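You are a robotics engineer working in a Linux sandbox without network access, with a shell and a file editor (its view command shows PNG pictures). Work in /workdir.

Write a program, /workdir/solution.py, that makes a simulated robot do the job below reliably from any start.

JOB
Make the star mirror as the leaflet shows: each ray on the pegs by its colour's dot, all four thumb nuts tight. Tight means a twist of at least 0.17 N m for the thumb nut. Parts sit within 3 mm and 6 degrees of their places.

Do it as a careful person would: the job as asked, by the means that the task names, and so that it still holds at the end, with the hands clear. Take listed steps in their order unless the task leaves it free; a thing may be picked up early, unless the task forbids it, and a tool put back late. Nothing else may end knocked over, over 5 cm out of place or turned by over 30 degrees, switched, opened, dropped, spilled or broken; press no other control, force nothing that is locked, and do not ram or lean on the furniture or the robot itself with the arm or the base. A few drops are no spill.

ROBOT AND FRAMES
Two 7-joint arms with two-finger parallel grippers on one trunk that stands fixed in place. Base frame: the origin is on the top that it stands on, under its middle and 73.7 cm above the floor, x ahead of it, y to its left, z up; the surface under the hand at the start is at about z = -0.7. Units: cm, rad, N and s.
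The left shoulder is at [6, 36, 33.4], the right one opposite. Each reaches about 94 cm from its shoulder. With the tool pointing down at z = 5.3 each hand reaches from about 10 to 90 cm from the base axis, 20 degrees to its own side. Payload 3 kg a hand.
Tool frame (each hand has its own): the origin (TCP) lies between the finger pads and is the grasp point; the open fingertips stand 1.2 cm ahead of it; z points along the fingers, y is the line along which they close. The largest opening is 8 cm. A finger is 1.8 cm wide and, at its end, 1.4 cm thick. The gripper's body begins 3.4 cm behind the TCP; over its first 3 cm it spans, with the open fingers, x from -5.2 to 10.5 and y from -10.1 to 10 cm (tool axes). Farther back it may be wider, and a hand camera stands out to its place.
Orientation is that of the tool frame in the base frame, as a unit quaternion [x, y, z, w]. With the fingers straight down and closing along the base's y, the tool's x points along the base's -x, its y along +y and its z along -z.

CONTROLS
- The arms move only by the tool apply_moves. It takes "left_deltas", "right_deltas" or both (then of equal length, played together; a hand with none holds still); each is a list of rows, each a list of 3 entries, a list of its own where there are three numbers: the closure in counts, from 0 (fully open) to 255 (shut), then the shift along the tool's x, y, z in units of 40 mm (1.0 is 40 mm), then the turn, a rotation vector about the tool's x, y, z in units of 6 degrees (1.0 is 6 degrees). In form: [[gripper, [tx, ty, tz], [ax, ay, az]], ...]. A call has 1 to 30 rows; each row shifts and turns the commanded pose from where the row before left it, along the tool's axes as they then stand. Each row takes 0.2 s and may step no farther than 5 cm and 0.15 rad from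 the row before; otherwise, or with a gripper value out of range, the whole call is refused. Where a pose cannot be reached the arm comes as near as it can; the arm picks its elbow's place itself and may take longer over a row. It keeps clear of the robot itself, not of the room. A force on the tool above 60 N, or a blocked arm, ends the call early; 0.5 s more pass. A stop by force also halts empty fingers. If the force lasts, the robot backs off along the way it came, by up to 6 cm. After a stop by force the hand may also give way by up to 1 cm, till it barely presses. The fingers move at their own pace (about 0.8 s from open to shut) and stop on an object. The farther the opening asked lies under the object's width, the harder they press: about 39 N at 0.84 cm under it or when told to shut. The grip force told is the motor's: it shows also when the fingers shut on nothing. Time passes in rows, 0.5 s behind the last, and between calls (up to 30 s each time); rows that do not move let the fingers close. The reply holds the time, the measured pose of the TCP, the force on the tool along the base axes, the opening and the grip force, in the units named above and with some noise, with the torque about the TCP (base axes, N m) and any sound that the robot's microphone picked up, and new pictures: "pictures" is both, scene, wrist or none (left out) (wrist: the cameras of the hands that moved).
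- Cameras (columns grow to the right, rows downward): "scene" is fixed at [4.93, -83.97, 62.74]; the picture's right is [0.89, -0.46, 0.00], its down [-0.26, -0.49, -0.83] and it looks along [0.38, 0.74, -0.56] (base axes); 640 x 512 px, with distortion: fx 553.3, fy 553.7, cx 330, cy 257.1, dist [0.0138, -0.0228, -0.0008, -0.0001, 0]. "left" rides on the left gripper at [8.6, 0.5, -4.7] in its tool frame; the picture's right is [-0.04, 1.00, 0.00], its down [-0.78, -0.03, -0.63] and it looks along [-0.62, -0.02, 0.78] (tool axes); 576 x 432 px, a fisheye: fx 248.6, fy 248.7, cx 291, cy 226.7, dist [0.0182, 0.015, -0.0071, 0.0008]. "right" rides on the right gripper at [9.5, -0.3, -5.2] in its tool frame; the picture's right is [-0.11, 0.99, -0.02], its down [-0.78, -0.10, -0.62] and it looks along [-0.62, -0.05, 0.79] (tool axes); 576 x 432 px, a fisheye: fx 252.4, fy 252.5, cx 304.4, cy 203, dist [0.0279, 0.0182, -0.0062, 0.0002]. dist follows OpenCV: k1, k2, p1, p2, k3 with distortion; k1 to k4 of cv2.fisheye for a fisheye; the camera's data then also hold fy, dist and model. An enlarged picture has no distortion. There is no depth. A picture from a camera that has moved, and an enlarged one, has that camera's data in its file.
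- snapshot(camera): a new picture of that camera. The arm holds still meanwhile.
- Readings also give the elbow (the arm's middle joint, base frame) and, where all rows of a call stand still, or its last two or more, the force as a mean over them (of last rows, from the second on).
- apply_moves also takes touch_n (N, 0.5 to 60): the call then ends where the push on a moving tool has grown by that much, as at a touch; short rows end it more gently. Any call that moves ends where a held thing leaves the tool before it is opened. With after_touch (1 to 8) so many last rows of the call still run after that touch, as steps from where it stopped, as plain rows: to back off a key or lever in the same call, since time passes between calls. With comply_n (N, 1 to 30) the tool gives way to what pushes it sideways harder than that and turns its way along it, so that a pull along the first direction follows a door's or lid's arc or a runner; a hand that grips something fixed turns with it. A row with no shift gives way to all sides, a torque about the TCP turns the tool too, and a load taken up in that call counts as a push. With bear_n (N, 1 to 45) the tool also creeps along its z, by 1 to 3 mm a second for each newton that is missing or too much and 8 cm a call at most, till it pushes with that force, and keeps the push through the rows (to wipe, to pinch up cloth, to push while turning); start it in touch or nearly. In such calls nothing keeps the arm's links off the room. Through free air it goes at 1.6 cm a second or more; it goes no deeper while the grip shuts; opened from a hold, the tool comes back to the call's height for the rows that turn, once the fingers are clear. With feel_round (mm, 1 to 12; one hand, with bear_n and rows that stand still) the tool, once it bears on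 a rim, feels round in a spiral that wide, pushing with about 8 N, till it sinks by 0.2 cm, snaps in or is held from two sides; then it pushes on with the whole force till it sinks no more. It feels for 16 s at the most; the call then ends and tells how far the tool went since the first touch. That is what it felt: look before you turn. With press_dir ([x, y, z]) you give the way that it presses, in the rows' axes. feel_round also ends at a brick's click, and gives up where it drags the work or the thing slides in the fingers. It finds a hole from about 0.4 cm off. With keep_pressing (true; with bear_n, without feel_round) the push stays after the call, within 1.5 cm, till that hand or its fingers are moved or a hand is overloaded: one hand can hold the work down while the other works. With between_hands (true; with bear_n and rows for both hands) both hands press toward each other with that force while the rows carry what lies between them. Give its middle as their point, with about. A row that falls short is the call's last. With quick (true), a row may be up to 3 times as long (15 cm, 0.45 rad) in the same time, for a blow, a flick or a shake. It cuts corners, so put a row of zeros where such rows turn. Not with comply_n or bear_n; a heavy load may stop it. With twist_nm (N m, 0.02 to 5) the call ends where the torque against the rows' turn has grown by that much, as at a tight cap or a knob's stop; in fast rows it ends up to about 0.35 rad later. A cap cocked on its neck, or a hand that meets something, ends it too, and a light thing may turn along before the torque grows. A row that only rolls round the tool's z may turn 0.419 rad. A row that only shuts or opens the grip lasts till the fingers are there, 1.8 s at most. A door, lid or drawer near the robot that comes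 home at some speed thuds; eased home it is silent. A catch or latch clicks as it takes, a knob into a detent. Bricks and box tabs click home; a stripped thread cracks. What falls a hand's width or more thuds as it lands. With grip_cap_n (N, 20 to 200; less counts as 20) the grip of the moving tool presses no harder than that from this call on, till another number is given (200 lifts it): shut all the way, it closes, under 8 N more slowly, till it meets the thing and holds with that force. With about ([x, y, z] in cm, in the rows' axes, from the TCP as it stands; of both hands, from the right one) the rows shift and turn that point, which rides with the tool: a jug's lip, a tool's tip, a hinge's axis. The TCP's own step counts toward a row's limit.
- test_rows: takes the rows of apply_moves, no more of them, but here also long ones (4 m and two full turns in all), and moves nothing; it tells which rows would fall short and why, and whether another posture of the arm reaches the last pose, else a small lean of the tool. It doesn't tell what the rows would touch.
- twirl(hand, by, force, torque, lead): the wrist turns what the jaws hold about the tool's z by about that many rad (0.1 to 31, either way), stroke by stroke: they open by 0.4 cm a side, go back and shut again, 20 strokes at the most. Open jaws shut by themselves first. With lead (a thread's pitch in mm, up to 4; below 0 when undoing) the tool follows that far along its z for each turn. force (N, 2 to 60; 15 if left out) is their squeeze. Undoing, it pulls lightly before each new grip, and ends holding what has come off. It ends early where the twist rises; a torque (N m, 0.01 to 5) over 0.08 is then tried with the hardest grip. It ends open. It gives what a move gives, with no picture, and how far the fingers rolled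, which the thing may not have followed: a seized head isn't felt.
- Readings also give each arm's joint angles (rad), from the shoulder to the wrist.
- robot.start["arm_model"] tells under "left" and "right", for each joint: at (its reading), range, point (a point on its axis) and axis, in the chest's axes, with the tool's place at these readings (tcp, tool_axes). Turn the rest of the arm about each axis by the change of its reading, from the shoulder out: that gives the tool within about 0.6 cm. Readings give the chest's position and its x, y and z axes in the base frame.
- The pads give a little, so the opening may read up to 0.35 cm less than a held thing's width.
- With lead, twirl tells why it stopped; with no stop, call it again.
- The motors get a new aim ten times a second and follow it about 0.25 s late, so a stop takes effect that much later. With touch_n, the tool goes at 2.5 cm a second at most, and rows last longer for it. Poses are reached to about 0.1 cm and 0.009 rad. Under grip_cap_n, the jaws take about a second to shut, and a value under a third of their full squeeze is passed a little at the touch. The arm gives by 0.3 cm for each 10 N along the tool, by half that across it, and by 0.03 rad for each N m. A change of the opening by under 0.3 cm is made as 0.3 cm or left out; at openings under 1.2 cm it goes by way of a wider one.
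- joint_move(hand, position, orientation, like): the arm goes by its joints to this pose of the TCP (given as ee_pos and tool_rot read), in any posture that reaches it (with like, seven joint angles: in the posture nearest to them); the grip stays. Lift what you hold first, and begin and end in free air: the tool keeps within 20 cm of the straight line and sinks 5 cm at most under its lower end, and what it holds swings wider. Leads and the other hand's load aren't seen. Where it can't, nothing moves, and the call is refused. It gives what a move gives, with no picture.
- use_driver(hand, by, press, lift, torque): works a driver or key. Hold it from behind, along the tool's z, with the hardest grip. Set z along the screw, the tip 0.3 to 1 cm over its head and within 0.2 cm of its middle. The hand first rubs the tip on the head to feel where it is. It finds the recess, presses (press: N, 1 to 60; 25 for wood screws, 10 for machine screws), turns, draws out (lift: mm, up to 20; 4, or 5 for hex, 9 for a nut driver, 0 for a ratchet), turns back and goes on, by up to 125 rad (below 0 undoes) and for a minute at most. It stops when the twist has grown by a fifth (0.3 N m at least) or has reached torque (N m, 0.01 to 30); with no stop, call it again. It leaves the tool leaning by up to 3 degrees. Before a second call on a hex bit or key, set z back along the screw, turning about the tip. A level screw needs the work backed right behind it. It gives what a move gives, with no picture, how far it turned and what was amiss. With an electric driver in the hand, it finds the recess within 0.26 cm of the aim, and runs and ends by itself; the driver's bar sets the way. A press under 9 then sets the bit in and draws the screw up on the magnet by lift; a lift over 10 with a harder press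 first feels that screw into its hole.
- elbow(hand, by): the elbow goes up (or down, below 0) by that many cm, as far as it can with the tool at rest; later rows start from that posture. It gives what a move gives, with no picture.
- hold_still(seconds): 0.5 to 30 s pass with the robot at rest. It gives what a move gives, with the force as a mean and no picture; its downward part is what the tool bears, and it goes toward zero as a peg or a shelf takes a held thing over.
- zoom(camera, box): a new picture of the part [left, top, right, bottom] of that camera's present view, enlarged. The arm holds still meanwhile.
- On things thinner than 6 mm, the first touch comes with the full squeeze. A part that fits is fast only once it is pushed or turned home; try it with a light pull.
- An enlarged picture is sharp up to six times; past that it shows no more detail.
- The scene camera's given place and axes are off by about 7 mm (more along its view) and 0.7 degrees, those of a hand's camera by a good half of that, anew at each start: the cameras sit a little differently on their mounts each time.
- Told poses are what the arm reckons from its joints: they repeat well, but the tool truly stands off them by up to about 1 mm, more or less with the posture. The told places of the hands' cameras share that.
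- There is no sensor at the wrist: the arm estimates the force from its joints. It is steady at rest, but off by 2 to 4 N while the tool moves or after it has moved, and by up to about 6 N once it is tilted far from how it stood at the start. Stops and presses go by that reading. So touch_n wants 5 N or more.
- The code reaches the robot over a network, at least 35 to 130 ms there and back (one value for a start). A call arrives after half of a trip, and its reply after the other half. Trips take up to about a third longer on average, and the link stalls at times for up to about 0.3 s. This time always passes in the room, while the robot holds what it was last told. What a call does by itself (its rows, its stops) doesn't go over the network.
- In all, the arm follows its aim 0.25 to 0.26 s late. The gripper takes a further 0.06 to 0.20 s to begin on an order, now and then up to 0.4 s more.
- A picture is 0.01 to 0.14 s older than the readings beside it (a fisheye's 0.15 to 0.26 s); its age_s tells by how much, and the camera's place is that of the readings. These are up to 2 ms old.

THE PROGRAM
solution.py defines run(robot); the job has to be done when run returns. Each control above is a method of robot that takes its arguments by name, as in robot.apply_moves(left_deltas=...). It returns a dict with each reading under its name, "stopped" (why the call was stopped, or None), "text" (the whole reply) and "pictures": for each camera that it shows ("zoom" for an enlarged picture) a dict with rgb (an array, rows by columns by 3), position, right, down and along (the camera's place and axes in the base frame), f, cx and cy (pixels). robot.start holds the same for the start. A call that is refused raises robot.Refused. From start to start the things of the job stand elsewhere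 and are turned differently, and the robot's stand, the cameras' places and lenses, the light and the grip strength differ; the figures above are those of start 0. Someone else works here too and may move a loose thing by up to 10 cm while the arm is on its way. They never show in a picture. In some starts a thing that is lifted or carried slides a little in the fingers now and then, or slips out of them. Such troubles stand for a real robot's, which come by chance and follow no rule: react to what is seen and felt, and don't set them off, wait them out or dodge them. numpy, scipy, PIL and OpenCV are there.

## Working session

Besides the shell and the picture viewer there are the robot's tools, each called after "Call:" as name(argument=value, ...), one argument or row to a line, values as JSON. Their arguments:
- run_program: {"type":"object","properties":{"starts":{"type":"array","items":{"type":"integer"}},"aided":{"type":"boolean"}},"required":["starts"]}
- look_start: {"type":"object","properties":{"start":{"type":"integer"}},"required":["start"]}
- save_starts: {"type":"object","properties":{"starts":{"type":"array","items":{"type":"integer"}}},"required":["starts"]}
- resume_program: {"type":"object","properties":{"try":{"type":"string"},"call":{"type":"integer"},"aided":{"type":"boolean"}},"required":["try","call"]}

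Start 0 reads:
clock: 0.0
left_ee_pos: [49.38, 20.22, 34.15]
left_tool_rot: [0.0, 1.0, -0.002, -0.003]
left_ft_force: [0.0, 0.0, 0.0]
left_moment: [0.0, 0.0, 0.0]
left_width: 8.01
left_grip_force: 0.0
left_joint angles: [0.178, -0.267, 0.159, 2.334, 0.054, 1.075, 0.305]
left_elbow: [5.31, 34.8, 66.0]
right_ee_pos: [58.63, -27.87, 23.7]
right_tool_rot: [0.001, 1.0, 0.0, 0.0]
right_ft_force: [0.0, 0.0, 0.0]
right_moment: [0.0, 0.0, 0.0]
right_width: 8.01
right_grip_force: 0.1
right_joint angles: [0.086, 0.075, 0.068, 2.238, -0.007, 0.829, 0.159]
right_elbow: [16.51, -34.51, 64.3]
chest position: [-0.0, 0.01, 33.4]
chest axes: [[1.0, -0.0005, 0.0], [0.0005, 1.0, 0.0], [0.0, 0.0, 1.0]]
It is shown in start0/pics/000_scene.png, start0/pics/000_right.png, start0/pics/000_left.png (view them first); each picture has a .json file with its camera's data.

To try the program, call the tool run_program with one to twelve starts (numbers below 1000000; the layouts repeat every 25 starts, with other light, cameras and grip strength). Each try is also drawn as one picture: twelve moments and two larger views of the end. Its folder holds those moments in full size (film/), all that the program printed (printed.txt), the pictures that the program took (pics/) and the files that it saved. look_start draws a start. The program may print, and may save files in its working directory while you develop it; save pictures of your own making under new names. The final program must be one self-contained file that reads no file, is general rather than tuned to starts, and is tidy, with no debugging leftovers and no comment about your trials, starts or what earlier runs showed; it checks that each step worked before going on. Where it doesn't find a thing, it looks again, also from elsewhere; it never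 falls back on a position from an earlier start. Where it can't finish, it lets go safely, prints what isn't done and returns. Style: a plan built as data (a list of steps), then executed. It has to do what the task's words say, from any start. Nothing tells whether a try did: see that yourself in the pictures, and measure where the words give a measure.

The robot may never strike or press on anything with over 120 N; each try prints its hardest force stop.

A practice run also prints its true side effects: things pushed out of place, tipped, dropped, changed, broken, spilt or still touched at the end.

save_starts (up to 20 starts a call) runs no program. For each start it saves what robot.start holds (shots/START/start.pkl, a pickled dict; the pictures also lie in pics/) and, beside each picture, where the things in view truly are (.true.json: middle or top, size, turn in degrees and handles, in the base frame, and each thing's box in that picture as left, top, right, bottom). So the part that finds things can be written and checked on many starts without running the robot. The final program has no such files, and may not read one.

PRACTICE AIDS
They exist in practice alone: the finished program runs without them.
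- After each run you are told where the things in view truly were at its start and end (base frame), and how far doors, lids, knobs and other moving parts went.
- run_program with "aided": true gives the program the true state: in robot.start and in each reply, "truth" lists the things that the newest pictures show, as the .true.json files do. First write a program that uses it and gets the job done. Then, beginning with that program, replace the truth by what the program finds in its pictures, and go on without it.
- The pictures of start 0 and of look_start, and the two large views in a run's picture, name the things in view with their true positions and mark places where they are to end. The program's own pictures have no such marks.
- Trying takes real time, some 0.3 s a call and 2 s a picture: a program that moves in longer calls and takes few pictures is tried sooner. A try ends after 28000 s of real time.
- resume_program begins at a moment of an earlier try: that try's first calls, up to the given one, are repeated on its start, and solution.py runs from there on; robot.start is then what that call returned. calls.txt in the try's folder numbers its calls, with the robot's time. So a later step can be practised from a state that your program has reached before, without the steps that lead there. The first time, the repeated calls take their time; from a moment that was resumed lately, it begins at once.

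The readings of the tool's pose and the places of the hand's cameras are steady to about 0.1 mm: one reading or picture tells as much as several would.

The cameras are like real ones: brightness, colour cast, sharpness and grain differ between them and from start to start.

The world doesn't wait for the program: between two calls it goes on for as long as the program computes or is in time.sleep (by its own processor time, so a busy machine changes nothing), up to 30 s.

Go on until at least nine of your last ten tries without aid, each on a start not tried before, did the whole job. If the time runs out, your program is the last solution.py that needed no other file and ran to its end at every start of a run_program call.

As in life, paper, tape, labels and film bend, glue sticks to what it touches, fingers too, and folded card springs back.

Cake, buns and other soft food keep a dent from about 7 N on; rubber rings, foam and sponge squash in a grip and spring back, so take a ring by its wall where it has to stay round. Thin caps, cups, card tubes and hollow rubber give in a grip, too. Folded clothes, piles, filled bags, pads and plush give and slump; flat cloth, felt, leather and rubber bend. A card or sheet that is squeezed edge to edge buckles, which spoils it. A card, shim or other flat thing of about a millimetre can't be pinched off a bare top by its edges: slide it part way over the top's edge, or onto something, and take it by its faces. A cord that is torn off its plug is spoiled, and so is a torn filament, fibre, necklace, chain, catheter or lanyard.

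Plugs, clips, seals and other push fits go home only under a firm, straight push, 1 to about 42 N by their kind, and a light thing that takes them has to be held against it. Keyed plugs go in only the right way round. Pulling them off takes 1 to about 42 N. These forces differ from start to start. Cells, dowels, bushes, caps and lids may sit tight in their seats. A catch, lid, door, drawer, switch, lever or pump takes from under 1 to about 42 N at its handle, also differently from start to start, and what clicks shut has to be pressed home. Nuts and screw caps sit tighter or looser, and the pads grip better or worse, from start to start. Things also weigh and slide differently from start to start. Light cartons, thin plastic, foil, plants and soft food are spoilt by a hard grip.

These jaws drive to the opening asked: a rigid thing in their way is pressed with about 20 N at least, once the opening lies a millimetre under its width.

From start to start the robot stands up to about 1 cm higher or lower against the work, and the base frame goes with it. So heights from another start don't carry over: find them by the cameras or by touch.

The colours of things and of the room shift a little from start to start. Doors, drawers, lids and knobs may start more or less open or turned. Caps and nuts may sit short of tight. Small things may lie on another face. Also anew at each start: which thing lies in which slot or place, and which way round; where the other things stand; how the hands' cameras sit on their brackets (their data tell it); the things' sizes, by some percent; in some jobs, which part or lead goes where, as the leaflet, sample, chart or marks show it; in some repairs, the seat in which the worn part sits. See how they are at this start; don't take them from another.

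```bash
cd /workdir; ls -laR . | head -50; cat start0/pics/*.json; nproc; free -g; python3 -c "import cv2,scipy,numpy;print(cv2.__version__,scipy.__version__,numpy.__version__)"
```

```text
.:
total 16
drwxr-xr-x  4 agent agent 4096 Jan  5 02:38 .
drwxr-xr-x 22 root  root  4096 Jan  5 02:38 ..
drwxr-xr-x  2 agent agent 4096 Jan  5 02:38 pics
drwxr-xr-x  3 agent agent 4096 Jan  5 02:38 start0

./pics:
total 8
drwxr-xr-x 2 agent agent 4096 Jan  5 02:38 .
drwxr-xr-x 4 agent agent 4096 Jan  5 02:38 ..

./start0:
total 12
drwxr-xr-x 3 agent agent 4096 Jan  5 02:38 .
drwxr-xr-x 4 agent agent 4096 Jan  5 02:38 ..
drwxr-xr-x 2 agent agent 4096 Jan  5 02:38 pics

./start0/pics:
total 1068
drwxr-xr-x 2 agent agent   4096 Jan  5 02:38 .
drwxr-xr-x 3 agent agent   4096 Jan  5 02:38 ..
-rw-r--r-- 1 agent agent    270 Jan  1  1970 000_left.json
-rw-r--r-- 1 agent agent 306252 Jan  1  1970 000_left.png
-rw-r--r-- 1 agent agent    269 Jan  1  1970 000_right.json
-rw-r--r-- 1 agent agent 320055 Jan  1  1970 000_right.png
-rw-r--r-- 1 agent agent    273 Jan  1  1970 000_scene.json
-rw-r--r-- 1 agent agent 440592 Jan  1  1970 000_scene.png
{"position": [40.8, 20.77, 38.94], "right": [0.0348, 0.9994, -0.0011], "down": [0.7827, -0.0266, 0.6218], "along": [0.6214, -0.0225, -0.7832], "f": 248.6, "cx": 291.0, "cy": 226.7, "fy": 248.7, "dist": [0.0182, 0.015, -0.0071, 0.0008], "model": "fisheye", "age_s": 0.21}{"position": [49.07, -28.29, 28.7], "right": [0.1096, 0.9938, 0.021], "down": [0.779, -0.099, 0.6192], "along": [0.6174, -0.0514, -0.7849], "f": 252.4, "cx": 304.4, "cy": 203.0, "fy": 252.5, "dist": [0.0279, 0.0182, -0.0062, 0.0002], "model": "fisheye", "age_s": 0.194}{"position": [4.93, -83.97, 62.74], "right": [0.8878, -0.4603, 0.0], "down": [-0.256, -0.4938, -0.831], "along": [0.3825,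 0.7378, -0.5562], "f": 553.3, "cx": 330.0, "cy": 257.1, "fy": 553.7, "dist": [0.0138, -0.0228, -0.0008, -0.0001, 0], "model": "radial", "age_s": 0.095}2
               total        used        free      shared  buff/cache   available
Mem:               3           0           3           0           0           3
Swap:              0           0           0
4.12.0 1.16.1 2.3.5
```

View /workdir/start0/pics/000_scene.png

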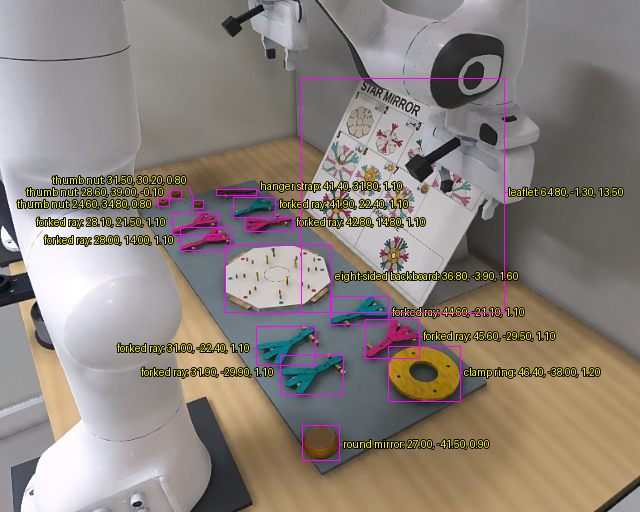

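View /workdir/start0/pics/000_right.png

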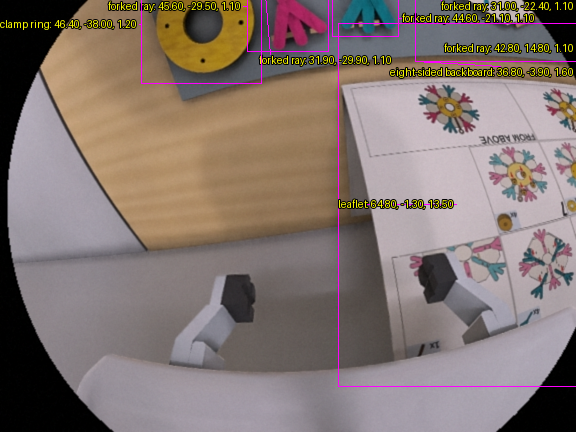

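View /workdir/start0/pics/000_left.png

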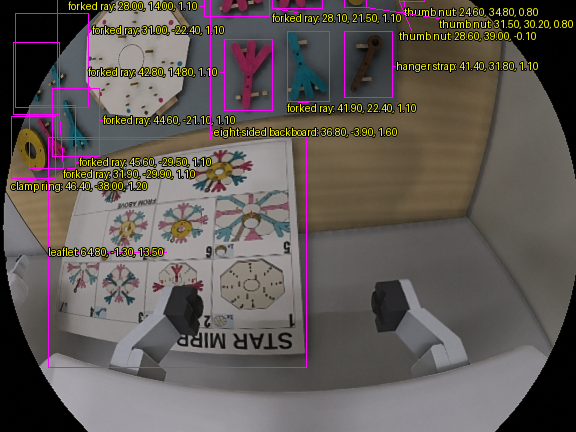

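Call:
save_starts(
  starts=[0,1,2,3,4,5,6,7,8,9,10,11],
)

```text
shots/0: start.pkl, pics/000_scene.true.json, pics/000_right.true.json, pics/000_left.true.json
shots/1: start.pkl, pics/000_scene.true.json, pics/000_right.true.json, pics/000_left.true.json
shots/2: start.pkl, pics/000_scene.true.json, pics/000_right.true.json, pics/000_left.true.json
shots/3: start.pkl, pics/000_scene.true.json, pics/000_right.true.json, pics/000_left.true.json
shots/4: start.pkl, pics/000_scene.true.json, pics/000_right.true.json, pics/000_left.true.json
shots/5: start.pkl, pics/000_scene.true.json, pics/000_right.true.json, pics/000_left.true.json
shots/6: start.pkl, pics/000_scene.true.json, pics/000_right.true.json, pics/000_left.true.json
shots/7: start.pkl, pics/000_scene.true.json, pics/000_right.true.json, pics/000_left.true.json
shots/8: start.pkl, pics/000_scene.true.json, pics/000_right.true.json, pics/000_left.true.json
shots/9: start.pkl, pics/000_scene.true.json, pics/000_right.true.json, pics/000_left.true.json
shots/10: start.pkl, pics/000_scene.true.json, pics/000_right.true.json, pics/000_left.true.json
shots/11: start.pkl, pics/000_scene.true.json, pics/000_right.true.json, pics/000_left.true.json
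```

```bash
cd /workdir; ls -R shots | head -40; cat shots/0/pics/*scene*.true.json
```

```text
shots:
0
1
10
11
2
3
4
5
6
7
8
9

shots/0:
pics
start.pkl

shots/0/pics:
000_left.json
000_left.png
000_left.true.json
000_right.json
000_right.png
000_right.true.json
000_scene.json
000_scene.png
000_scene.true.json

shots/1:
pics
start.pkl

shots/1/pics:
000_left.json
000_left.png
000_left.true.json
000_right.json
000_right.png
000_right.true.json
{"time_s": 0.0, "things": [{"name": "forked ray", "centre": [28.1, 21.5, 1.1], "size": [10.4, 5.8, 0.4], "yaw": 15.0, "tilt": 0, "foot_top_z": [0.9, 1.3], "box": [172, 212, 218, 234]}, {"name": "forked ray", "centre": [31.0, -22.4, 1.1], "size": [10.4, 5.8, 0.4], "yaw": -166.0, "tilt": 0, "foot_top_z": [0.9, 1.3], "box": [256, 326, 315, 365]}, {"name": "forked ray", "centre": [45.6, -29.5, 1.1], "size": [10.4, 5.8, 0.4], "yaw": 16.0, "tilt": 0, "foot_top_z": [0.9, 1.3], "box": [365, 319, 419, 358]}, {"name": "forked ray", "centre": [44.6, -21.1, 1.1], "size": [10.4, 5.8, 0.4], "yaw": -1.0, "tilt": 0, "foot_top_z": [0.9, 1.3], "box": [330, 296, 388, 324]}, {"name": "forked ray", "centre": [28.0, 14.0, 1.1], "size": [10.4, 5.8, 0.4], "yaw": 10.0, "tilt": 0, "foot_top_z": [0.9, 1.3], "box": [180, 227, 230, 250]}, {"name": "forked ray", "centre": [41.9, 22.4, 1.1], "size": [10.4, 5.8, 0.4], "yaw": 15.0, "tilt": 0, "foot_top_z": [0.9, 1.3], "box": [233, 197, 275, 217]}, {"name": "forked ray", "centre": [42.8, 14.8, 1.1], "size": [10.4, 5.8, 0.4], "yaw": 170.0, "tilt": 0, "foot_top_z": [0.9, 1.3], "box": [245, 217, 292, 231]}, {"name": "forked ray", "centre": [31.9, -29.9, 1.1], "size": [10.4, 5.8, 0.4], "yaw": -174.0, "tilt": 0, "foot_top_z": [0.9, 1.3], "box": [280, 355, 343, 394]}, {"name": "hanger strap", "centre": [41.4, 31.8, 1.1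], "size": [2.2, 9.5, 0.4], "yaw": 68.0, "tilt": 0, "foot_top_z": [0.9, 1.3], "box": [216, 189, 256, 195]}, {"name": "round mirror", "centre": [27.0, -41.5, 0.9], "size": [5.0, 5.0, 1.5], "yaw": -39.0, "tilt": 0, "foot_top_z": [0.2, 1.7], "box": [302, 425, 339, 460]}, {"name": "clamp ring", "centre": [46.4, -38.0, 1.2], "size": [10.7, 10.7, 0.6], "yaw": -102.0, "tilt": 0, "foot_top_z": [0.9, 1.5], "box": [388, 346, 460, 401]}, {"name": "thumb nut", "centre": [24.6, 34.8, 0.8], "size": [2.3, 2.3, 1.2], "yaw": -161.0, "tilt": 0, "foot_top_z": [0.2, 1.4], "box": [158, 198, 169, 206]}, {"name": "thumb nut", "centre": [31.5, 30.2, 0.8], "size": [2.3, 2.3, 1.2], "yaw": -47.0, "tilt": 0, "foot_top_z": [0.2, 1.4], "box": [193, 200, 203, 208]}, {"name": "thumb nut", "centre": [28.6, 39.0, -0.1], "size": [2.3, 2.3, 1.2], "yaw": 166.0, "tilt": 0, "foot_top_z": [-0.7, 0.5], "box": [170, 190, 181, 198]}, {"name": "leaflet", "centre": [64.8, -1.3, 13.5], "size": [44.9, 20.6, 28.4], "yaw": -87.0, "tilt": 0, "foot_top_z": [-0.7, 27.7], "box": [301, 78, 504, 312]}, {"name": "eight-sided backboard", "centre": [36.8, -3.9, 1.6], "size": [21.0, 21.0, 2.8], "yaw": -86.0, "tilt": 0, "foot_top_z": [0.2, 2.9], "box": [225, 245, 331, 312]}]}
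```

```bash
cd /workdir; cat > dump.py <<'E'
import json,sys,glob
for s in sys.argv[1:]:
    seen={}
    for f in glob.glob(f'shots/{s}/pics/*.true.json'):
        d=json.load(open(f))
        for k in d:
            if k not in('time_s','things'): print(k,d[k])
        for t in d['things']:
            t=dict(t); t.pop('box')
            seen[(t['name'],tuple(t['centre']))]=t
    print('start',s)
    for k in sorted(seen): print('  ',*seen[k].values())
E
python3 dump.py 0 1 2 3; python3 -c "
import pickle
d=pickle.load(open('shots/0/start.pkl','rb'))
for k,v in d.items():
    if k!='pictures': print(k,repr(v))
for k,v in d['pictures'].items(): print(k,{a:(b if a!='rgb' else (b.shape,b.dtype)) for a,b in v.items()})
"
python3 -c "
import cv2,numpy as np
im=[cv2.imread(f'shots/{i}/pics/000_scene.png') for i in range(1,7)]
cv2.imwrite('m.png',np.vstack([np.hstack(im[:3]),np.hstack(im[3:])]))"
```

```text
stopped None
text 'clock: 0.0\nleft_ee_pos: [49.38, 20.22, 34.15]\nleft_tool_rot: [0.0, 1.0, -0.002, -0.003]\nleft_ft_force: [0.0, 0.0, 0.0]\nleft_moment: [0.0, 0.0, 0.0]\nleft_width: 8.01\nleft_grip_force: 0.0\nleft_joint angles: [0.178, -0.267, 0.159, 2.334, 0.054, 1.075, 0.305]\nleft_elbow: [5.31, 34.8, 66.0]\nright_ee_pos: [58.63, -27.87, 23.7]\nright_tool_rot: [0.001, 1.0, 0.0, 0.0]\nright_ft_force: [0.0, 0.0, 0.0]\nright_moment: [0.0, 0.0, 0.0]\nright_width: 8.01\nright_grip_force: 0.1\nright_joint angles: [0.086, 0.075, 0.068, 2.238, -0.007, 0.829, 0.159]\nright_elbow: [16.51, -34.51, 64.3]\nchest position: [-0.0, 0.01, 33.4]\nchest axes: [[1.0, -0.0005, 0.0], [0.0005, 1.0, 0.0], [0.0, 0.0, 1.0]]'
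clock 0.0
left_ee_pos [49.38, 20.22, 34.15]
left_tool_rot [0.0, 1.0, -0.002, -0.003]
left_ft_force [0.0, 0.0, 0.0]
left_moment [0.0, 0.0, 0.0]
left_width 8.01
left_grip_force 0.0
left_joint angles [0.178, -0.267, 0.159, 2.334, 0.054, 1.075, 0.305]
left_elbow [5.31, 34.8, 66.0]
right_ee_pos [58.63, -27.87, 23.7]
right_tool_rot [0.001, 1.0, 0.0, 0.0]
right_ft_force [0.0, 0.0, 0.0]
right_moment [0.0, 0.0, 0.0]
right_width 8.01
right_grip_force 0.1
right_joint angles [0.086, 0.075, 0.068, 2.238, -0.007, 0.829, 0.159]
right_elbow [16.51, -34.51, 64.3]
chest position [-0.0, 0.01, 33.4]
chest axes [[1.0, -0.0005, 0.0], [0.0005, 1.0, 0.0], [0.0, 0.0, 1.0]]
arm_model {'left': {'at': [0.17785, -0.26651, 0.159, 2.33351, 0.05323, 1.0753, 0.30613], 'range': [[-2.86234, 2.86234], [-1.72788, 1.72788], [-2.86234, 2.86234], [0.10472, 3.03687], [-2.86234, 2.86234], [-0.57596, 3.12414], [-3.64774, 2.07694]], 'point': [[6.0, 36.0, 0.0], [6.0, 36.0, 0.0], [-2.19, 37.47, 30.49], [5.31, 34.8, 32.63], [41.08, 22.98, 21.49], [41.08, 22.98, 21.49], [49.42, 20.29, 10.76]], 'axis': [[0.0, 0.0, -1.0], [0.177, 0.9842, 0.0], [0.2591, -0.0466, -0.9647], [0.325, 0.9448, 0.0417], [-0.8366, 0.2667, 0.4786], [0.3011, 0.9536, -0.0051], [0.0048, 0.0038, 1.0]], 'slides': [False, False, False, False, False, False, False], 'tcp': [49.37, 20.26, 0.76], 'tool_axes': [[-1.0, -0.0003, 0.0048], [-0.0003, 1.0, -0.0038], [-0.0048, -0.0038, -1.0]]}, 'right': {'at': [0.08639, 0.0754, 0.06789, 2.23821, -0.00698, 0.82833, 0.15952], 'range': [[-2.86234, 2.86234], [-1.72788, 1.72788], [-2.86234, 2.86234], [0.10472, 3.03687], [-2.86234, 2.86234], [-0.57596, 3.12414], [-3.64774, 2.07694]], 'point': [[6.0, -36.0, 0.0], [6.0, -36.0, 0.0], [8.37, -35.79, 31.51], [16.5, -34.53, 30.89], [49.95, -29.23, 11.0], [49.95, -29.23, 11.0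], [58.64, -27.84, 0.3]], 'axis': [[0.0, 0.0, 1.0], [-0.0863, 0.9963, 0.0], [0.0751, 0.0065, 0.9972], [-0.1535, 0.9881, 0.0051], [0.7274, 0.1165, -0.6763], [-0.1581, 0.9874, 0.0], [-0.0002, 0.0, -1.0]], 'slides': [False, False, False, False, False, False, False], 'tcp': [58.64, -27.84, -9.7], 'tool_axes': [[-1.0, 0.0008, 0.0002], [0.0008, 1.0, 0.0], [-0.0002, 0.0, -1.0]]}}
scene {'position': array([  4.93, -83.97,  62.74]), 'right': array([ 0.8878, -0.4603,  0.    ]), 'down': array([-0.256 , -0.4938, -0.831 ]), 'along': array([ 0.3825,  0.7378, -0.5562]), 'f': 553.3, 'cx': 330.0, 'cy': 257.1, 'fy': 553.7, 'dist': array([ 0.0138, -0.0228, -0.0008, -0.0001,  0.    ]), 'model': 'radial', 'age_s': 0.095, 'rgb': ((512, 640, 3), dtype('uint8'))}
right {'position': array([ 49.07, -28.29,  28.7 ]), 'right': array([0.1096, 0.9938, 0.021 ]), 'down': array([ 0.779 , -0.099 ,  0.6192]), 'along': array([ 0.6174, -0.0514, -0.7849]), 'f': 252.4, 'cx': 304.4, 'cy': 203.0, 'fy': 252.5, 'dist': array([ 0.0279,  0.0182, -0.0062,  0.0002]), 'model': 'fisheye', 'age_s': 0.194, 'rgb': ((432, 576, 3), dtype('uint8'))}
left {'position': array([40.8 , 20.77, 38.94]), 'right': array([ 0.0348,  0.9994, -0.0011]), 'down': array([ 0.7827, -0.0266,  0.6218]), 'along': array([ 0.6214, -0.0225, -0.7832]), 'f': 248.6, 'cx': 291.0, 'cy': 226.7, 'fy': 248.7, 'dist': array([ 0.0182,  0.015 , -0.0071,  0.0008]), 'model': 'fisheye', 'age_s': 0.21, 'rgb': ((432, 576, 3), dtype('uint8'))}Traceback (most recent call last):
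  File "/workdir/dump.py", line 9, in <module>
    t=dict(t); t.pop('box')
               ~~~~~^^^^^^^
KeyError: 'box'
```

View /workdir/m.png

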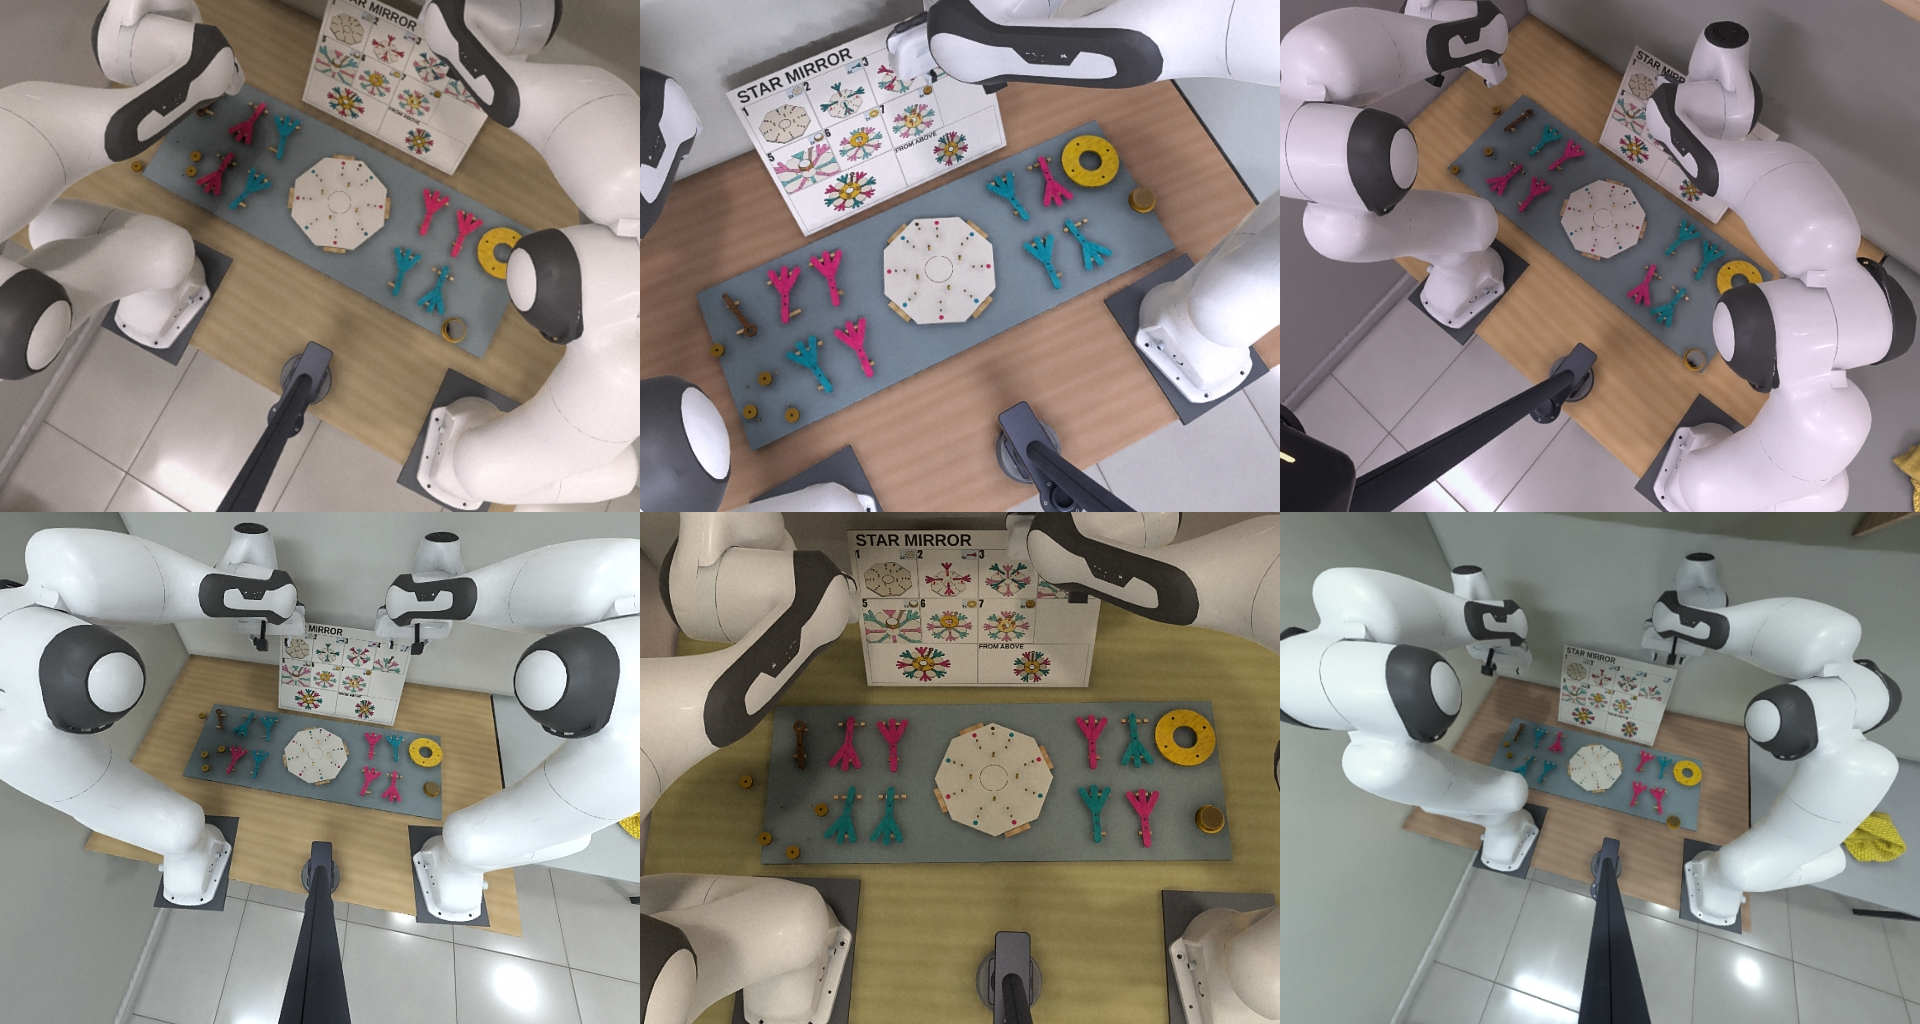

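```bash
cd /workdir; sed -i "s/t.pop('box')/t.pop('box',None)/" dump.py; python3 dump.py 0 2 5; cat > solution.py <<'E'
import numpy as np
def run(robot):
    print(dir(robot))
    r=robot.apply_moves(left_deltas=[[0,[0.3,0.6,0],[0,0,0]]]*8,right_deltas=[[0,[0.3,-0.8,0],[0,0,0]]]*8,pictures="both")
    print(r['text'])
    for box in ([205,10,465,185],[210,35,335,135],[330,35,460,135],[220,125,340,180],[335,125,455,180],[290,205,420,330],[90,200,280,350],[420,190,600,340]):
        r=robot.zoom(camera='scene',box=box)
        print(r['text'],{k:(v if k!='rgb' else v.shape) for k,v in r['pictures']['zoom'].items()})
E
```

```text
start 0
   clamp ring [46.4, -38.0, 1.2] [10.7, 10.7, 0.6] -102.0 0 [0.9, 1.5]
   eight-sided backboard [36.8, -3.9, 1.6] [21.0, 21.0, 2.8] -86.0 0 [0.2, 2.9]
   forked ray [28.0, 14.0, 1.1] [10.4, 5.8, 0.4] 10.0 0 [0.9, 1.3]
   forked ray [28.1, 21.5, 1.1] [10.4, 5.8, 0.4] 15.0 0 [0.9, 1.3]
   forked ray [31.0, -22.4, 1.1] [10.4, 5.8, 0.4] -166.0 0 [0.9, 1.3]
   forked ray [31.9, -29.9, 1.1] [10.4, 5.8, 0.4] -174.0 0 [0.9, 1.3]
   forked ray [41.9, 22.4, 1.1] [10.4, 5.8, 0.4] 15.0 0 [0.9, 1.3]
   forked ray [42.8, 14.8, 1.1] [10.4, 5.8, 0.4] 170.0 0 [0.9, 1.3]
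   forked ray [44.6, -21.1, 1.1] [10.4, 5.8, 0.4] -1.0 0 [0.9, 1.3]
   forked ray [45.6, -29.5, 1.1] [10.4, 5.8, 0.4] 16.0 0 [0.9, 1.3]
   hanger strap [41.4, 31.8, 1.1] [2.2, 9.5, 0.4] 68.0 0 [0.9, 1.3]
   leaflet [64.8, -1.3, 13.5] [44.9, 20.6, 28.4] -87.0 0 [-0.7, 27.7]
   round mirror [27.0, -41.5, 0.9] [5.0, 5.0, 1.5] -39.0 0 [0.2, 1.7]
   thumb nut [24.6, 34.8, 0.8] [2.3, 2.3, 1.2] -161.0 0 [0.2, 1.4]
   thumb nut [28.6, 39.0, -0.1] [2.3, 2.3, 1.2] 166.0 0 [-0.7, 0.5]
   thumb nut [31.5, 30.2, 0.8] [2.3, 2.3, 1.2] -47.0 0 [0.2, 1.4]
start 2
   clamp ring [40.7, -39.1, 1.3] [11.3, 11.3, 0.6] -87.0 0 [1.0, 1.6]
   forked ray [26.8, -28.7, 1.2] [10.9, 6.1, 0.4] -174.0 0 [1.0, 1.4]
   forked ray [27.0, -20.5, 1.2] [10.9, 6.1, 0.4] -9.0 0 [1.0, 1.4]
   forked ray [29.6, 17.2, 1.2] [10.9, 6.1, 0.4] -4.0 0 [1.0, 1.4]
   forked ray [30.7, 25.6, 1.2] [10.9, 6.1, 0.4] 7.0 0 [1.0, 1.4]
   forked ray [40.9, -29.9, 1.2] [10.9, 6.1, 0.4] 169.0 0 [1.0, 1.4]
   forked ray [41.5, -21.5, 1.2] [10.9, 6.1, 0.4] 3.0 0 [1.0, 1.4]
   forked ray [44.0, 15.9, 1.2] [10.9, 6.1, 0.4] -14.0 0 [1.0, 1.4]
   forked ray [45.3, 24.6, 1.2] [10.9, 6.1, 0.4] -23.0 0 [1.0, 1.4]
   hanger strap [46.0, 33.6, 1.2] [2.3, 10.0, 0.4] 101.0 0 [1.0, 1.4]
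   leaflet [63.4, -5.6, 13.2] [43.8, 20.1, 27.6] -93.0 0 [-0.6, 27.0]
   round mirror [28.8, -43.7, 1.0] [5.2, 5.2, 1.6] -169.0 0 [0.3, 1.8]
   thumb nut [24.9, 32.4, 0.9] [2.4, 2.4, 1.3] -162.0 0 [0.3, 1.5]
   thumb nut [29.0, 38.6, 0.9] [2.4, 2.4, 1.3] -180.0 0 [0.3, 1.5]
   thumb nut [33.0, 34.0, 0.9] [2.4, 2.4, 1.3] 108.0 0 [0.3, 1.5]
   thumb nut [41.8, 39.5, 0.9] [2.4, 2.4, 1.3] -170.0 0 [0.3, 1.5]
start 5
   clamp ring [43.5, -31.4, 1.1] [10.9, 10.9, 0.6] -61.0 0 [0.8, 1.4]
   forked ray [27.0, 21.8, 1.0] [10.6, 5.9, 0.4] 179.0 0 [0.8, 1.2]
   forked ray [27.0, 29.4, 1.0] [10.6, 5.9, 0.4] 172.0 0 [0.8, 1.2]
   forked ray [28.2, -23.4, 1.0] [10.6, 5.9, 0.4] 3.0 0 [0.8, 1.2]
   forked ray [28.7, -14.9, 1.0] [10.6, 5.9, 0.4] 2.0 0 [0.8, 1.2]
   forked ray [40.5, 22.1, 1.0] [10.6, 5.9, 0.4] 6.0 0 [0.8, 1.2]
   forked ray [40.5, 30.4, 1.0] [10.6, 5.9, 0.4] 178.0 0 [0.8, 1.2]
   forked ray [42.3, -14.5, 1.0] [10.6, 5.9, 0.4] 1.0 0 [0.8, 1.2]
   forked ray [42.7, -22.3, 1.0] [10.6, 5.9, 0.4] -176.0 0 [0.8, 1.2]
   hanger strap [39.8, 39.2, 1.0] [2.3, 9.7, 0.4] -81.0 0 [0.8, 1.2]
   leaflet [62.9, 7.1, 12.5] [42.2, 19.3, 26.6] -89.0 0 [-0.8, 25.8]
   round mirror [28.5, -35.0, 0.8] [5.1, 5.1, 1.5] -3.0 0 [0.0, 1.6]
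   thumb nut [19.9, 38.1, 0.7] [2.4, 2.4, 1.2] -117.0 0 [0.0, 1.3]
   thumb nut [22.2, 43.4, 0.7] [2.4, 2.4, 1.2] 148.0 0 [0.0, 1.3]
   thumb nut [27.7, 34.0, 0.7] [2.4, 2.4, 1.2] 176.0 0 [0.0, 1.3]
   thumb nut [32.7, 48.6, -0.2] [2.4, 2.4, 1.2] 150.0 0 [-0.8, 0.4]
```

Call:
run_program(
  starts=[5],
)

```text
start 5: the program ran to its end; ended at 3 s after 9 calls; force stops 0; side effects: none; picture: runs/002_start5/film.png
truly, at the start (base frame, cm): forked ray middle [42.3, -14.5, 1.0], turned 1.0 degrees; forked ray middle [27.0, 21.8, 1.0], turned 179.0 degrees; forked ray middle [40.5, 30.4, 1.0], turned 178.0 degrees; forked ray middle [27.0, 29.4, 1.0], turned 172.0 degrees; forked ray middle [28.2, -23.4, 1.0], turned 3.0 degrees; forked ray middle [28.7, -14.9, 1.0], turned 2.0 degrees; forked ray middle [40.5, 22.1, 1.0], turned 6.0 degrees; forked ray middle [42.7, -22.3, 1.0], turned -176.0 degrees; hanger strap middle [39.8, 39.2, 1.0], turned -81.0 degrees; round mirror middle [28.5, -35.0, 0.8], turned -3.0 degrees; clamp ring middle [43.5, -31.4, 1.1], turned -61.0 degrees; thumb nut middle [19.9, 38.1, 0.7], turned -117.0 degrees; thumb nut middle [22.2, 43.4, 0.7], turned 148.0 degrees; thumb nut middle [27.7, 34.0, 0.7], turned 176.0 degrees; thumb nut middle [32.7, 48.6, -0.2], turned 150.0 degrees; leaflet middle [62.9, 7.1, 12.5], turned -89.0 degrees
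truly, at the end (base frame, cm): forked ray middle [42.3, -14.5, 1.0], turned 1.0 degrees; forked ray middle [27.0, 21.8, 1.0], turned 179.0 degrees; forked ray middle [40.5, 30.4, 1.0], turned 178.0 degrees; forked ray middle [27.0, 29.4, 1.0], turned 172.0 degrees; forked ray middle [28.2, -23.4, 1.0], turned 3.0 degrees; forked ray middle [28.7, -14.9, 1.0], turned 2.0 degrees; forked ray middle [40.5, 22.1, 1.0], turned 6.0 degrees; forked ray middle [42.7, -22.3, 1.0], turned -176.0 degrees; hanger strap middle [39.8, 39.2, 1.0], turned -81.0 degrees; round mirror middle [28.5, -35.0, 0.8], turned -3.0 degrees; clamp ring middle [43.5, -31.4, 1.1], turned -61.0 degrees; thumb nut middle [19.9, 38.1, 0.7], turned -117.0 degrees; thumb nut middle [22.2, 43.4, 0.7], turned 148.0 degrees; thumb nut middle [27.7, 34.0, 0.7], turned 176.0 degrees; thumb nut middle [32.7, 48.6, -0.2], turned 150.0 degrees
0, 33.38]
chest axes: [[1.0, 0.0, 0.0], [0.0, 1.0, 0.0], [0.0, 0.0, 1.0]]
2.46 times; it has an f, cx and cy of its own {'position': array([  2.51,   4.73, 108.43]), 'right': array([ 0.0381, -0.9993,  0.    ]), 'down': array([-0.9515, -0.0363, -0.3054]), 'along': array([ 0.3051,  0.0116, -0.9522]), 'f': 1532.0, 'cx': 304.5, 'cy': 648.5, 'age_s': 0.115, 'rgb': (512, 640, 3)}
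5.09 times; it has an f, cx and cy of its own {'position': array([  2.51,   4.73, 108.43]), 'right': array([ 0.0381, -0.9993,  0.    ]), 'down': array([-0.9515, -0.0363, -0.3054]), 'along': array([ 0.3051,  0.0116, -0.9522]), 'f': 3173.0, 'cx': 606.4, 'cy': 1132.7, 'age_s': 0.142, 'rgb': (512, 640, 3)}
4.92 times; it has an f, cx and cy of its own {'position': array([  2.51,   4.73, 108.43]), 'right': array([ 0.0381, -0.9993,  0.    ]), 'down': array([-0.9515, -0.0363, -0.3054]), 'along': array([ 0.3051,  0.0116, -0.9522]), 'f': 3065.9, 'cx': -6.6, 'cy': 1102.5, 'age_s': 0.135, 'rgb': (512, 640, 3)}
5.32 times; it has an f, cx and cy of its own {'position': array([  2.51,   4.73, 108.43]), 'right': array([ 0.0381, -0.9993,  0.    ]), 'down': array([-0.9515, -0.0363, -0.3054]), 'along': array([ 0.3051,  0.0116, -0.9522]), 'f': 3320.7, 'cx': 579.3, 'cy': 812.1, 'age_s': 0.129, 'rgb': (512, 640, 3)}
5.33 times; it has an f, cx and cy of its own {'position': array([  2.51,   4.73, 108.43]), 'right': array([ 0.0381, -0.9993,  0.    ]), 'down': array([-0.9515, -0.0363, -0.3054]), 'along': array([ 0.3051,  0.0116, -0.9522]), 'f': 3323.0, 'cx': -33.9, 'cy': 812.3, 'age_s': 0.112, 'rgb': (512, 640, 3)}
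4.09 times; it has an f, cx and cy of its own {'position': array([  2.51,   4.73, 108.43]), 'right': array([ 0.0381, -0.9993,  0.    ]), 'down': array([-0.9515, -0.0363, -0.3054]), 'along': array([ 0.3051,  0.0116, -0.9522]), 'f': 2551.4, 'cx': 212.0, 'cy': 211.7, 'age_s': 0.139, 'rgb': (512, 640, 3)}
3.36 times; it has an f, cx and cy of its own {'position': array([  2.51,   4.73, 108.43]), 'right': array([ 0.0381, -0.9993,  0.    ]), 'down': array([-0.9515, -0.0363, -0.3054]), 'along': array([ 0.3051,  0.0116, -0.9522]), 'f': 2095.8, 'cx': 803.3, 'cy': 194.9, 'age_s': 0.133, 'rgb': (512, 640, 3)}
3.41 times; it has an f, cx and cy of its own {'position': array([  2.51,   4.73, 108.43]), 'right': array([ 0.0381, -0.9993,  0.    ]), 'down': array([-0.9515, -0.0363, -0.3054]), 'along': array([ 0.3051,  0.0116, -0.9522]), 'f': 2124.1, 'cx': -297.8, 'cy': 228.2, 'age_s': 0.116, 'rgb': (512, 640, 3)}
```

```bash
cd /workdir; ls runs/002_start5 runs/002_start5/pics; head -40 runs/002_start5/printed.txt; cat runs/002_start5/calls.txt; cat > mont.py <<'E'
import sys,cv2,numpy as np
def mont(ims,cols=3,out='m.png',scale=1):
    ims=[cv2.imread(i) if isinstance(i,str) else i for i in ims]
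    ims=[cv2.cvtColor(i,cv2.COLOR_GRAY2BGR) if i.ndim==2 else i for i in ims]
    if scale!=1: ims=[cv2.resize(i,None,fx=scale,fy=scale,interpolation=cv2.INTER_AREA if scale<1 else cv2.INTER_CUBIC) for i in ims]
    h=max(i.shape[0] for i in ims);w=max(i.shape[1] for i in ims)
    cols=min(cols,len(ims))
    rows=(len(ims)+cols-1)//cols
    M=np.zeros((rows*h,cols*w,3),np.uint8)
    for k,i in enumerate(ims): M[k//cols*h:k//cols*h+i.shape[0],k%cols*w:k%cols*w+i.shape[1]]=i
    cv2.imwrite(out,M)
if __name__=='__main__':
    mont(sys.argv[3:],int(sys.argv[1]),scale=float(sys.argv[2]))
E
python3 mont.py 3 1 runs/002_start5/pics/*zoom*.png
```

```text
runs/002_start5:
calls.txt
film
film.png
pics
printed.txt
solution.py

runs/002_start5/pics:
000_left.json
000_left.png
000_right.json
000_right.png
000_scene.json
000_scene.png
001_left.json
001_left.png
001_right.json
001_right.png
001_scene.json
001_scene.png
002_zoom.json
002_zoom.png
003_zoom.json
003_zoom.png
004_zoom.json
004_zoom.png
005_zoom.json
005_zoom.png
006_zoom.json
006_zoom.png
007_zoom.json
007_zoom.png
008_zoom.json
008_zoom.png
009_zoom.json
009_zoom.png
['Refused', '__class__', '__copy__', '__deepcopy__', '__delattr__', '__dict__', '__dir__', '__doc__', '__eq__', '__firstlineno__', '__format__', '__ge__', '__getattr__', '__getattribute__', '__getstate__', '__gt__', '__hash__', '__init__', '__init_subclass__', '__le__', '__lt__', '__module__', '__ne__', '__new__', '__reduce__', '__reduce_ex__', '__repr__', '__setattr__', '__sizeof__', '__static_attributes__', '__str__', '__subclasshook__', '__weakref__', '_answer', '_n', 'start']
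clock: 2.3
left_ee_pos: [36.65, 51.1, 33.12]
left_tool_rot: [0.001, 1.0, 0.0, 0.0]
left_ft_force: [-0.3, 0.7, -0.8]
left_moment: [-0.02, -0.07, -0.12]
left_width: 7.99
left_grip_force: 0.0
left_joint angles: [-0.204, -0.672, -0.234, 2.683, -0.161, 1.122, -0.321]
left_elbow: [-7.5, 35.1, 63.09]
right_ee_pos: [51.31, -32.8, 27.38]
right_tool_rot: [0.001, 1.0, 0.001, 0.001]
right_ft_force: [0.7, -0.3, -3.0]
right_moment: [0.01, 0.05, 0.04]
right_width: 7.99
right_grip_force: 0.0
right_joint angles: [0.161, -0.206, -0.089, 2.461, -0.021, 0.883, 0.089]
right_elbow: [7.71, -36.5, 66.02]
left joints allow a turn about the tool's z of: [4.189, -3.491]
right joints allow a turn about the tool's z of: [2.094, -3.84]
chest position: [-0.01, -0.0, 33.38]
chest axes: [[1.0, 0.0, 0.0], [0.0, 1.0, 0.0], [0.0, 0.0, 1.0]]
2.46 times; it has an f, cx and cy of its own {'position': array([  2.51,   4.73, 108.43]), 'right': array([ 0.0381, -0.9993,  0.    ]), 'down': array([-0.9515, -0.0363, -0.3054]), 'along': array([ 0.3051,  0.0116, -0.9522]), 'f': 1532.0, 'cx': 304.5, 'cy': 648.5, 'age_s': 0.115, 'rgb': (512, 640, 3)}
5.09 times; it has an f, cx and cy of its own {'position': array([  2.51,   4.73, 108.43]), 'right': array([ 0.0381, -0.9993,  0.    ]), 'down': array([-0.9515, -0.0363, -0.3054]), 'along': array([ 0.3051,  0.0116, -0.9522]), 'f': 3173.0, 'cx': 606.4, 'cy': 1132.7, 'age_s': 0.142, 'rgb': (512, 640, 3)}
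4.92 times; it has an f, cx and cy of its own {'position': array([  2.51,   4.73, 108.43]), 'right': array([ 0.0381, -0.9993,  0.    ]), 'down': array([-0.9515, -0.0363, -0.3054]), 'along': array([ 0.3051,  0.0116, -0.9522]), 'f': 3065.9, 'cx': -6.6, 'cy': 1102.5, 'age_s': 0.135, 'rgb': (512, 640, 3)}
5.32 times; it has an f, cx and cy of its own {'position': array([  2.51,   4.73, 108.43]), 'right': array([ 0.0381, -0.9993,  0.    ]), 'down': array([-0.9515, -0.0363, -0.3054]), 'along': array([ 0.3051,  0.0116, -0.9522]), 'f': 3320.7, 'cx': 579.3, 'cy': 812.1, 'age_s': 0.129, 'rgb': (512, 640, 3)}
5.33 times; it has an f, cx and cy of its own {'position': array([  2.51,   4.73, 108.43]), 'right': array([ 0.0381, -0.9993,  0.    ]), 'down': array([-0.9515, -0.0363, -0.3054]), 'along': array([ 0.3051,  0.0116, -0.9522]), 'f': 3323.0, 'cx': -33.9, 'cy': 812.3, 'age_s': 0.112, 'rgb': (512, 640, 3)}
4.09 times; it has an f, cx and cy of its own {'position': array([  2.51,   4.73, 108.43]), 'right': array([ 0.0381, -0.9993,  0.    ]), 'down': array([-0.9515, -0.0363, -0.3054]), 'along': array([ 0.3051,  0.0116, -0.9522]), 'f': 2551.4, 'cx': 212.0, 'cy': 211.7, 'age_s': 0.139, 'rgb': (512, 640, 3)}
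3.36 times; it has an f, cx and cy of its own {'position': array([  2.51,   4.73, 108.43]), 'right': array([ 0.0381, -0.9993,  0.    ]), 'down': array([-0.9515, -0.0363, -0.3054]), 'along': array([ 0.3051,  0.0116, -0.9522]), 'f': 2095.8, 'cx': 803.3, 'cy': 194.9, 'age_s': 0.133, 'rgb': (512, 640, 3)}
3.41 times; it has an f, cx and cy of its own {'position': array([  2.51,   4.73, 108.43]), 'right': array([ 0.0381, -0.9993,  0.    ]), 'down': array([-0.9515, -0.0363, -0.3054]), 'along': array([ 0.3051,  0.0116, -0.9522]), 'f': 2124.1, 'cx': -297.8, 'cy': 228.2, 'age_s': 0.116, 'rgb': (512, 640, 3)}
1 2.3 s apply_moves
2 2.4 s zoom
3 2.5 s zoom
4 2.5 s zoom
5 2.6 s zoom
6 2.6 s zoom
7 2.7 s zoom
8 2.8 s zoom
9 2.8 s zoom
```

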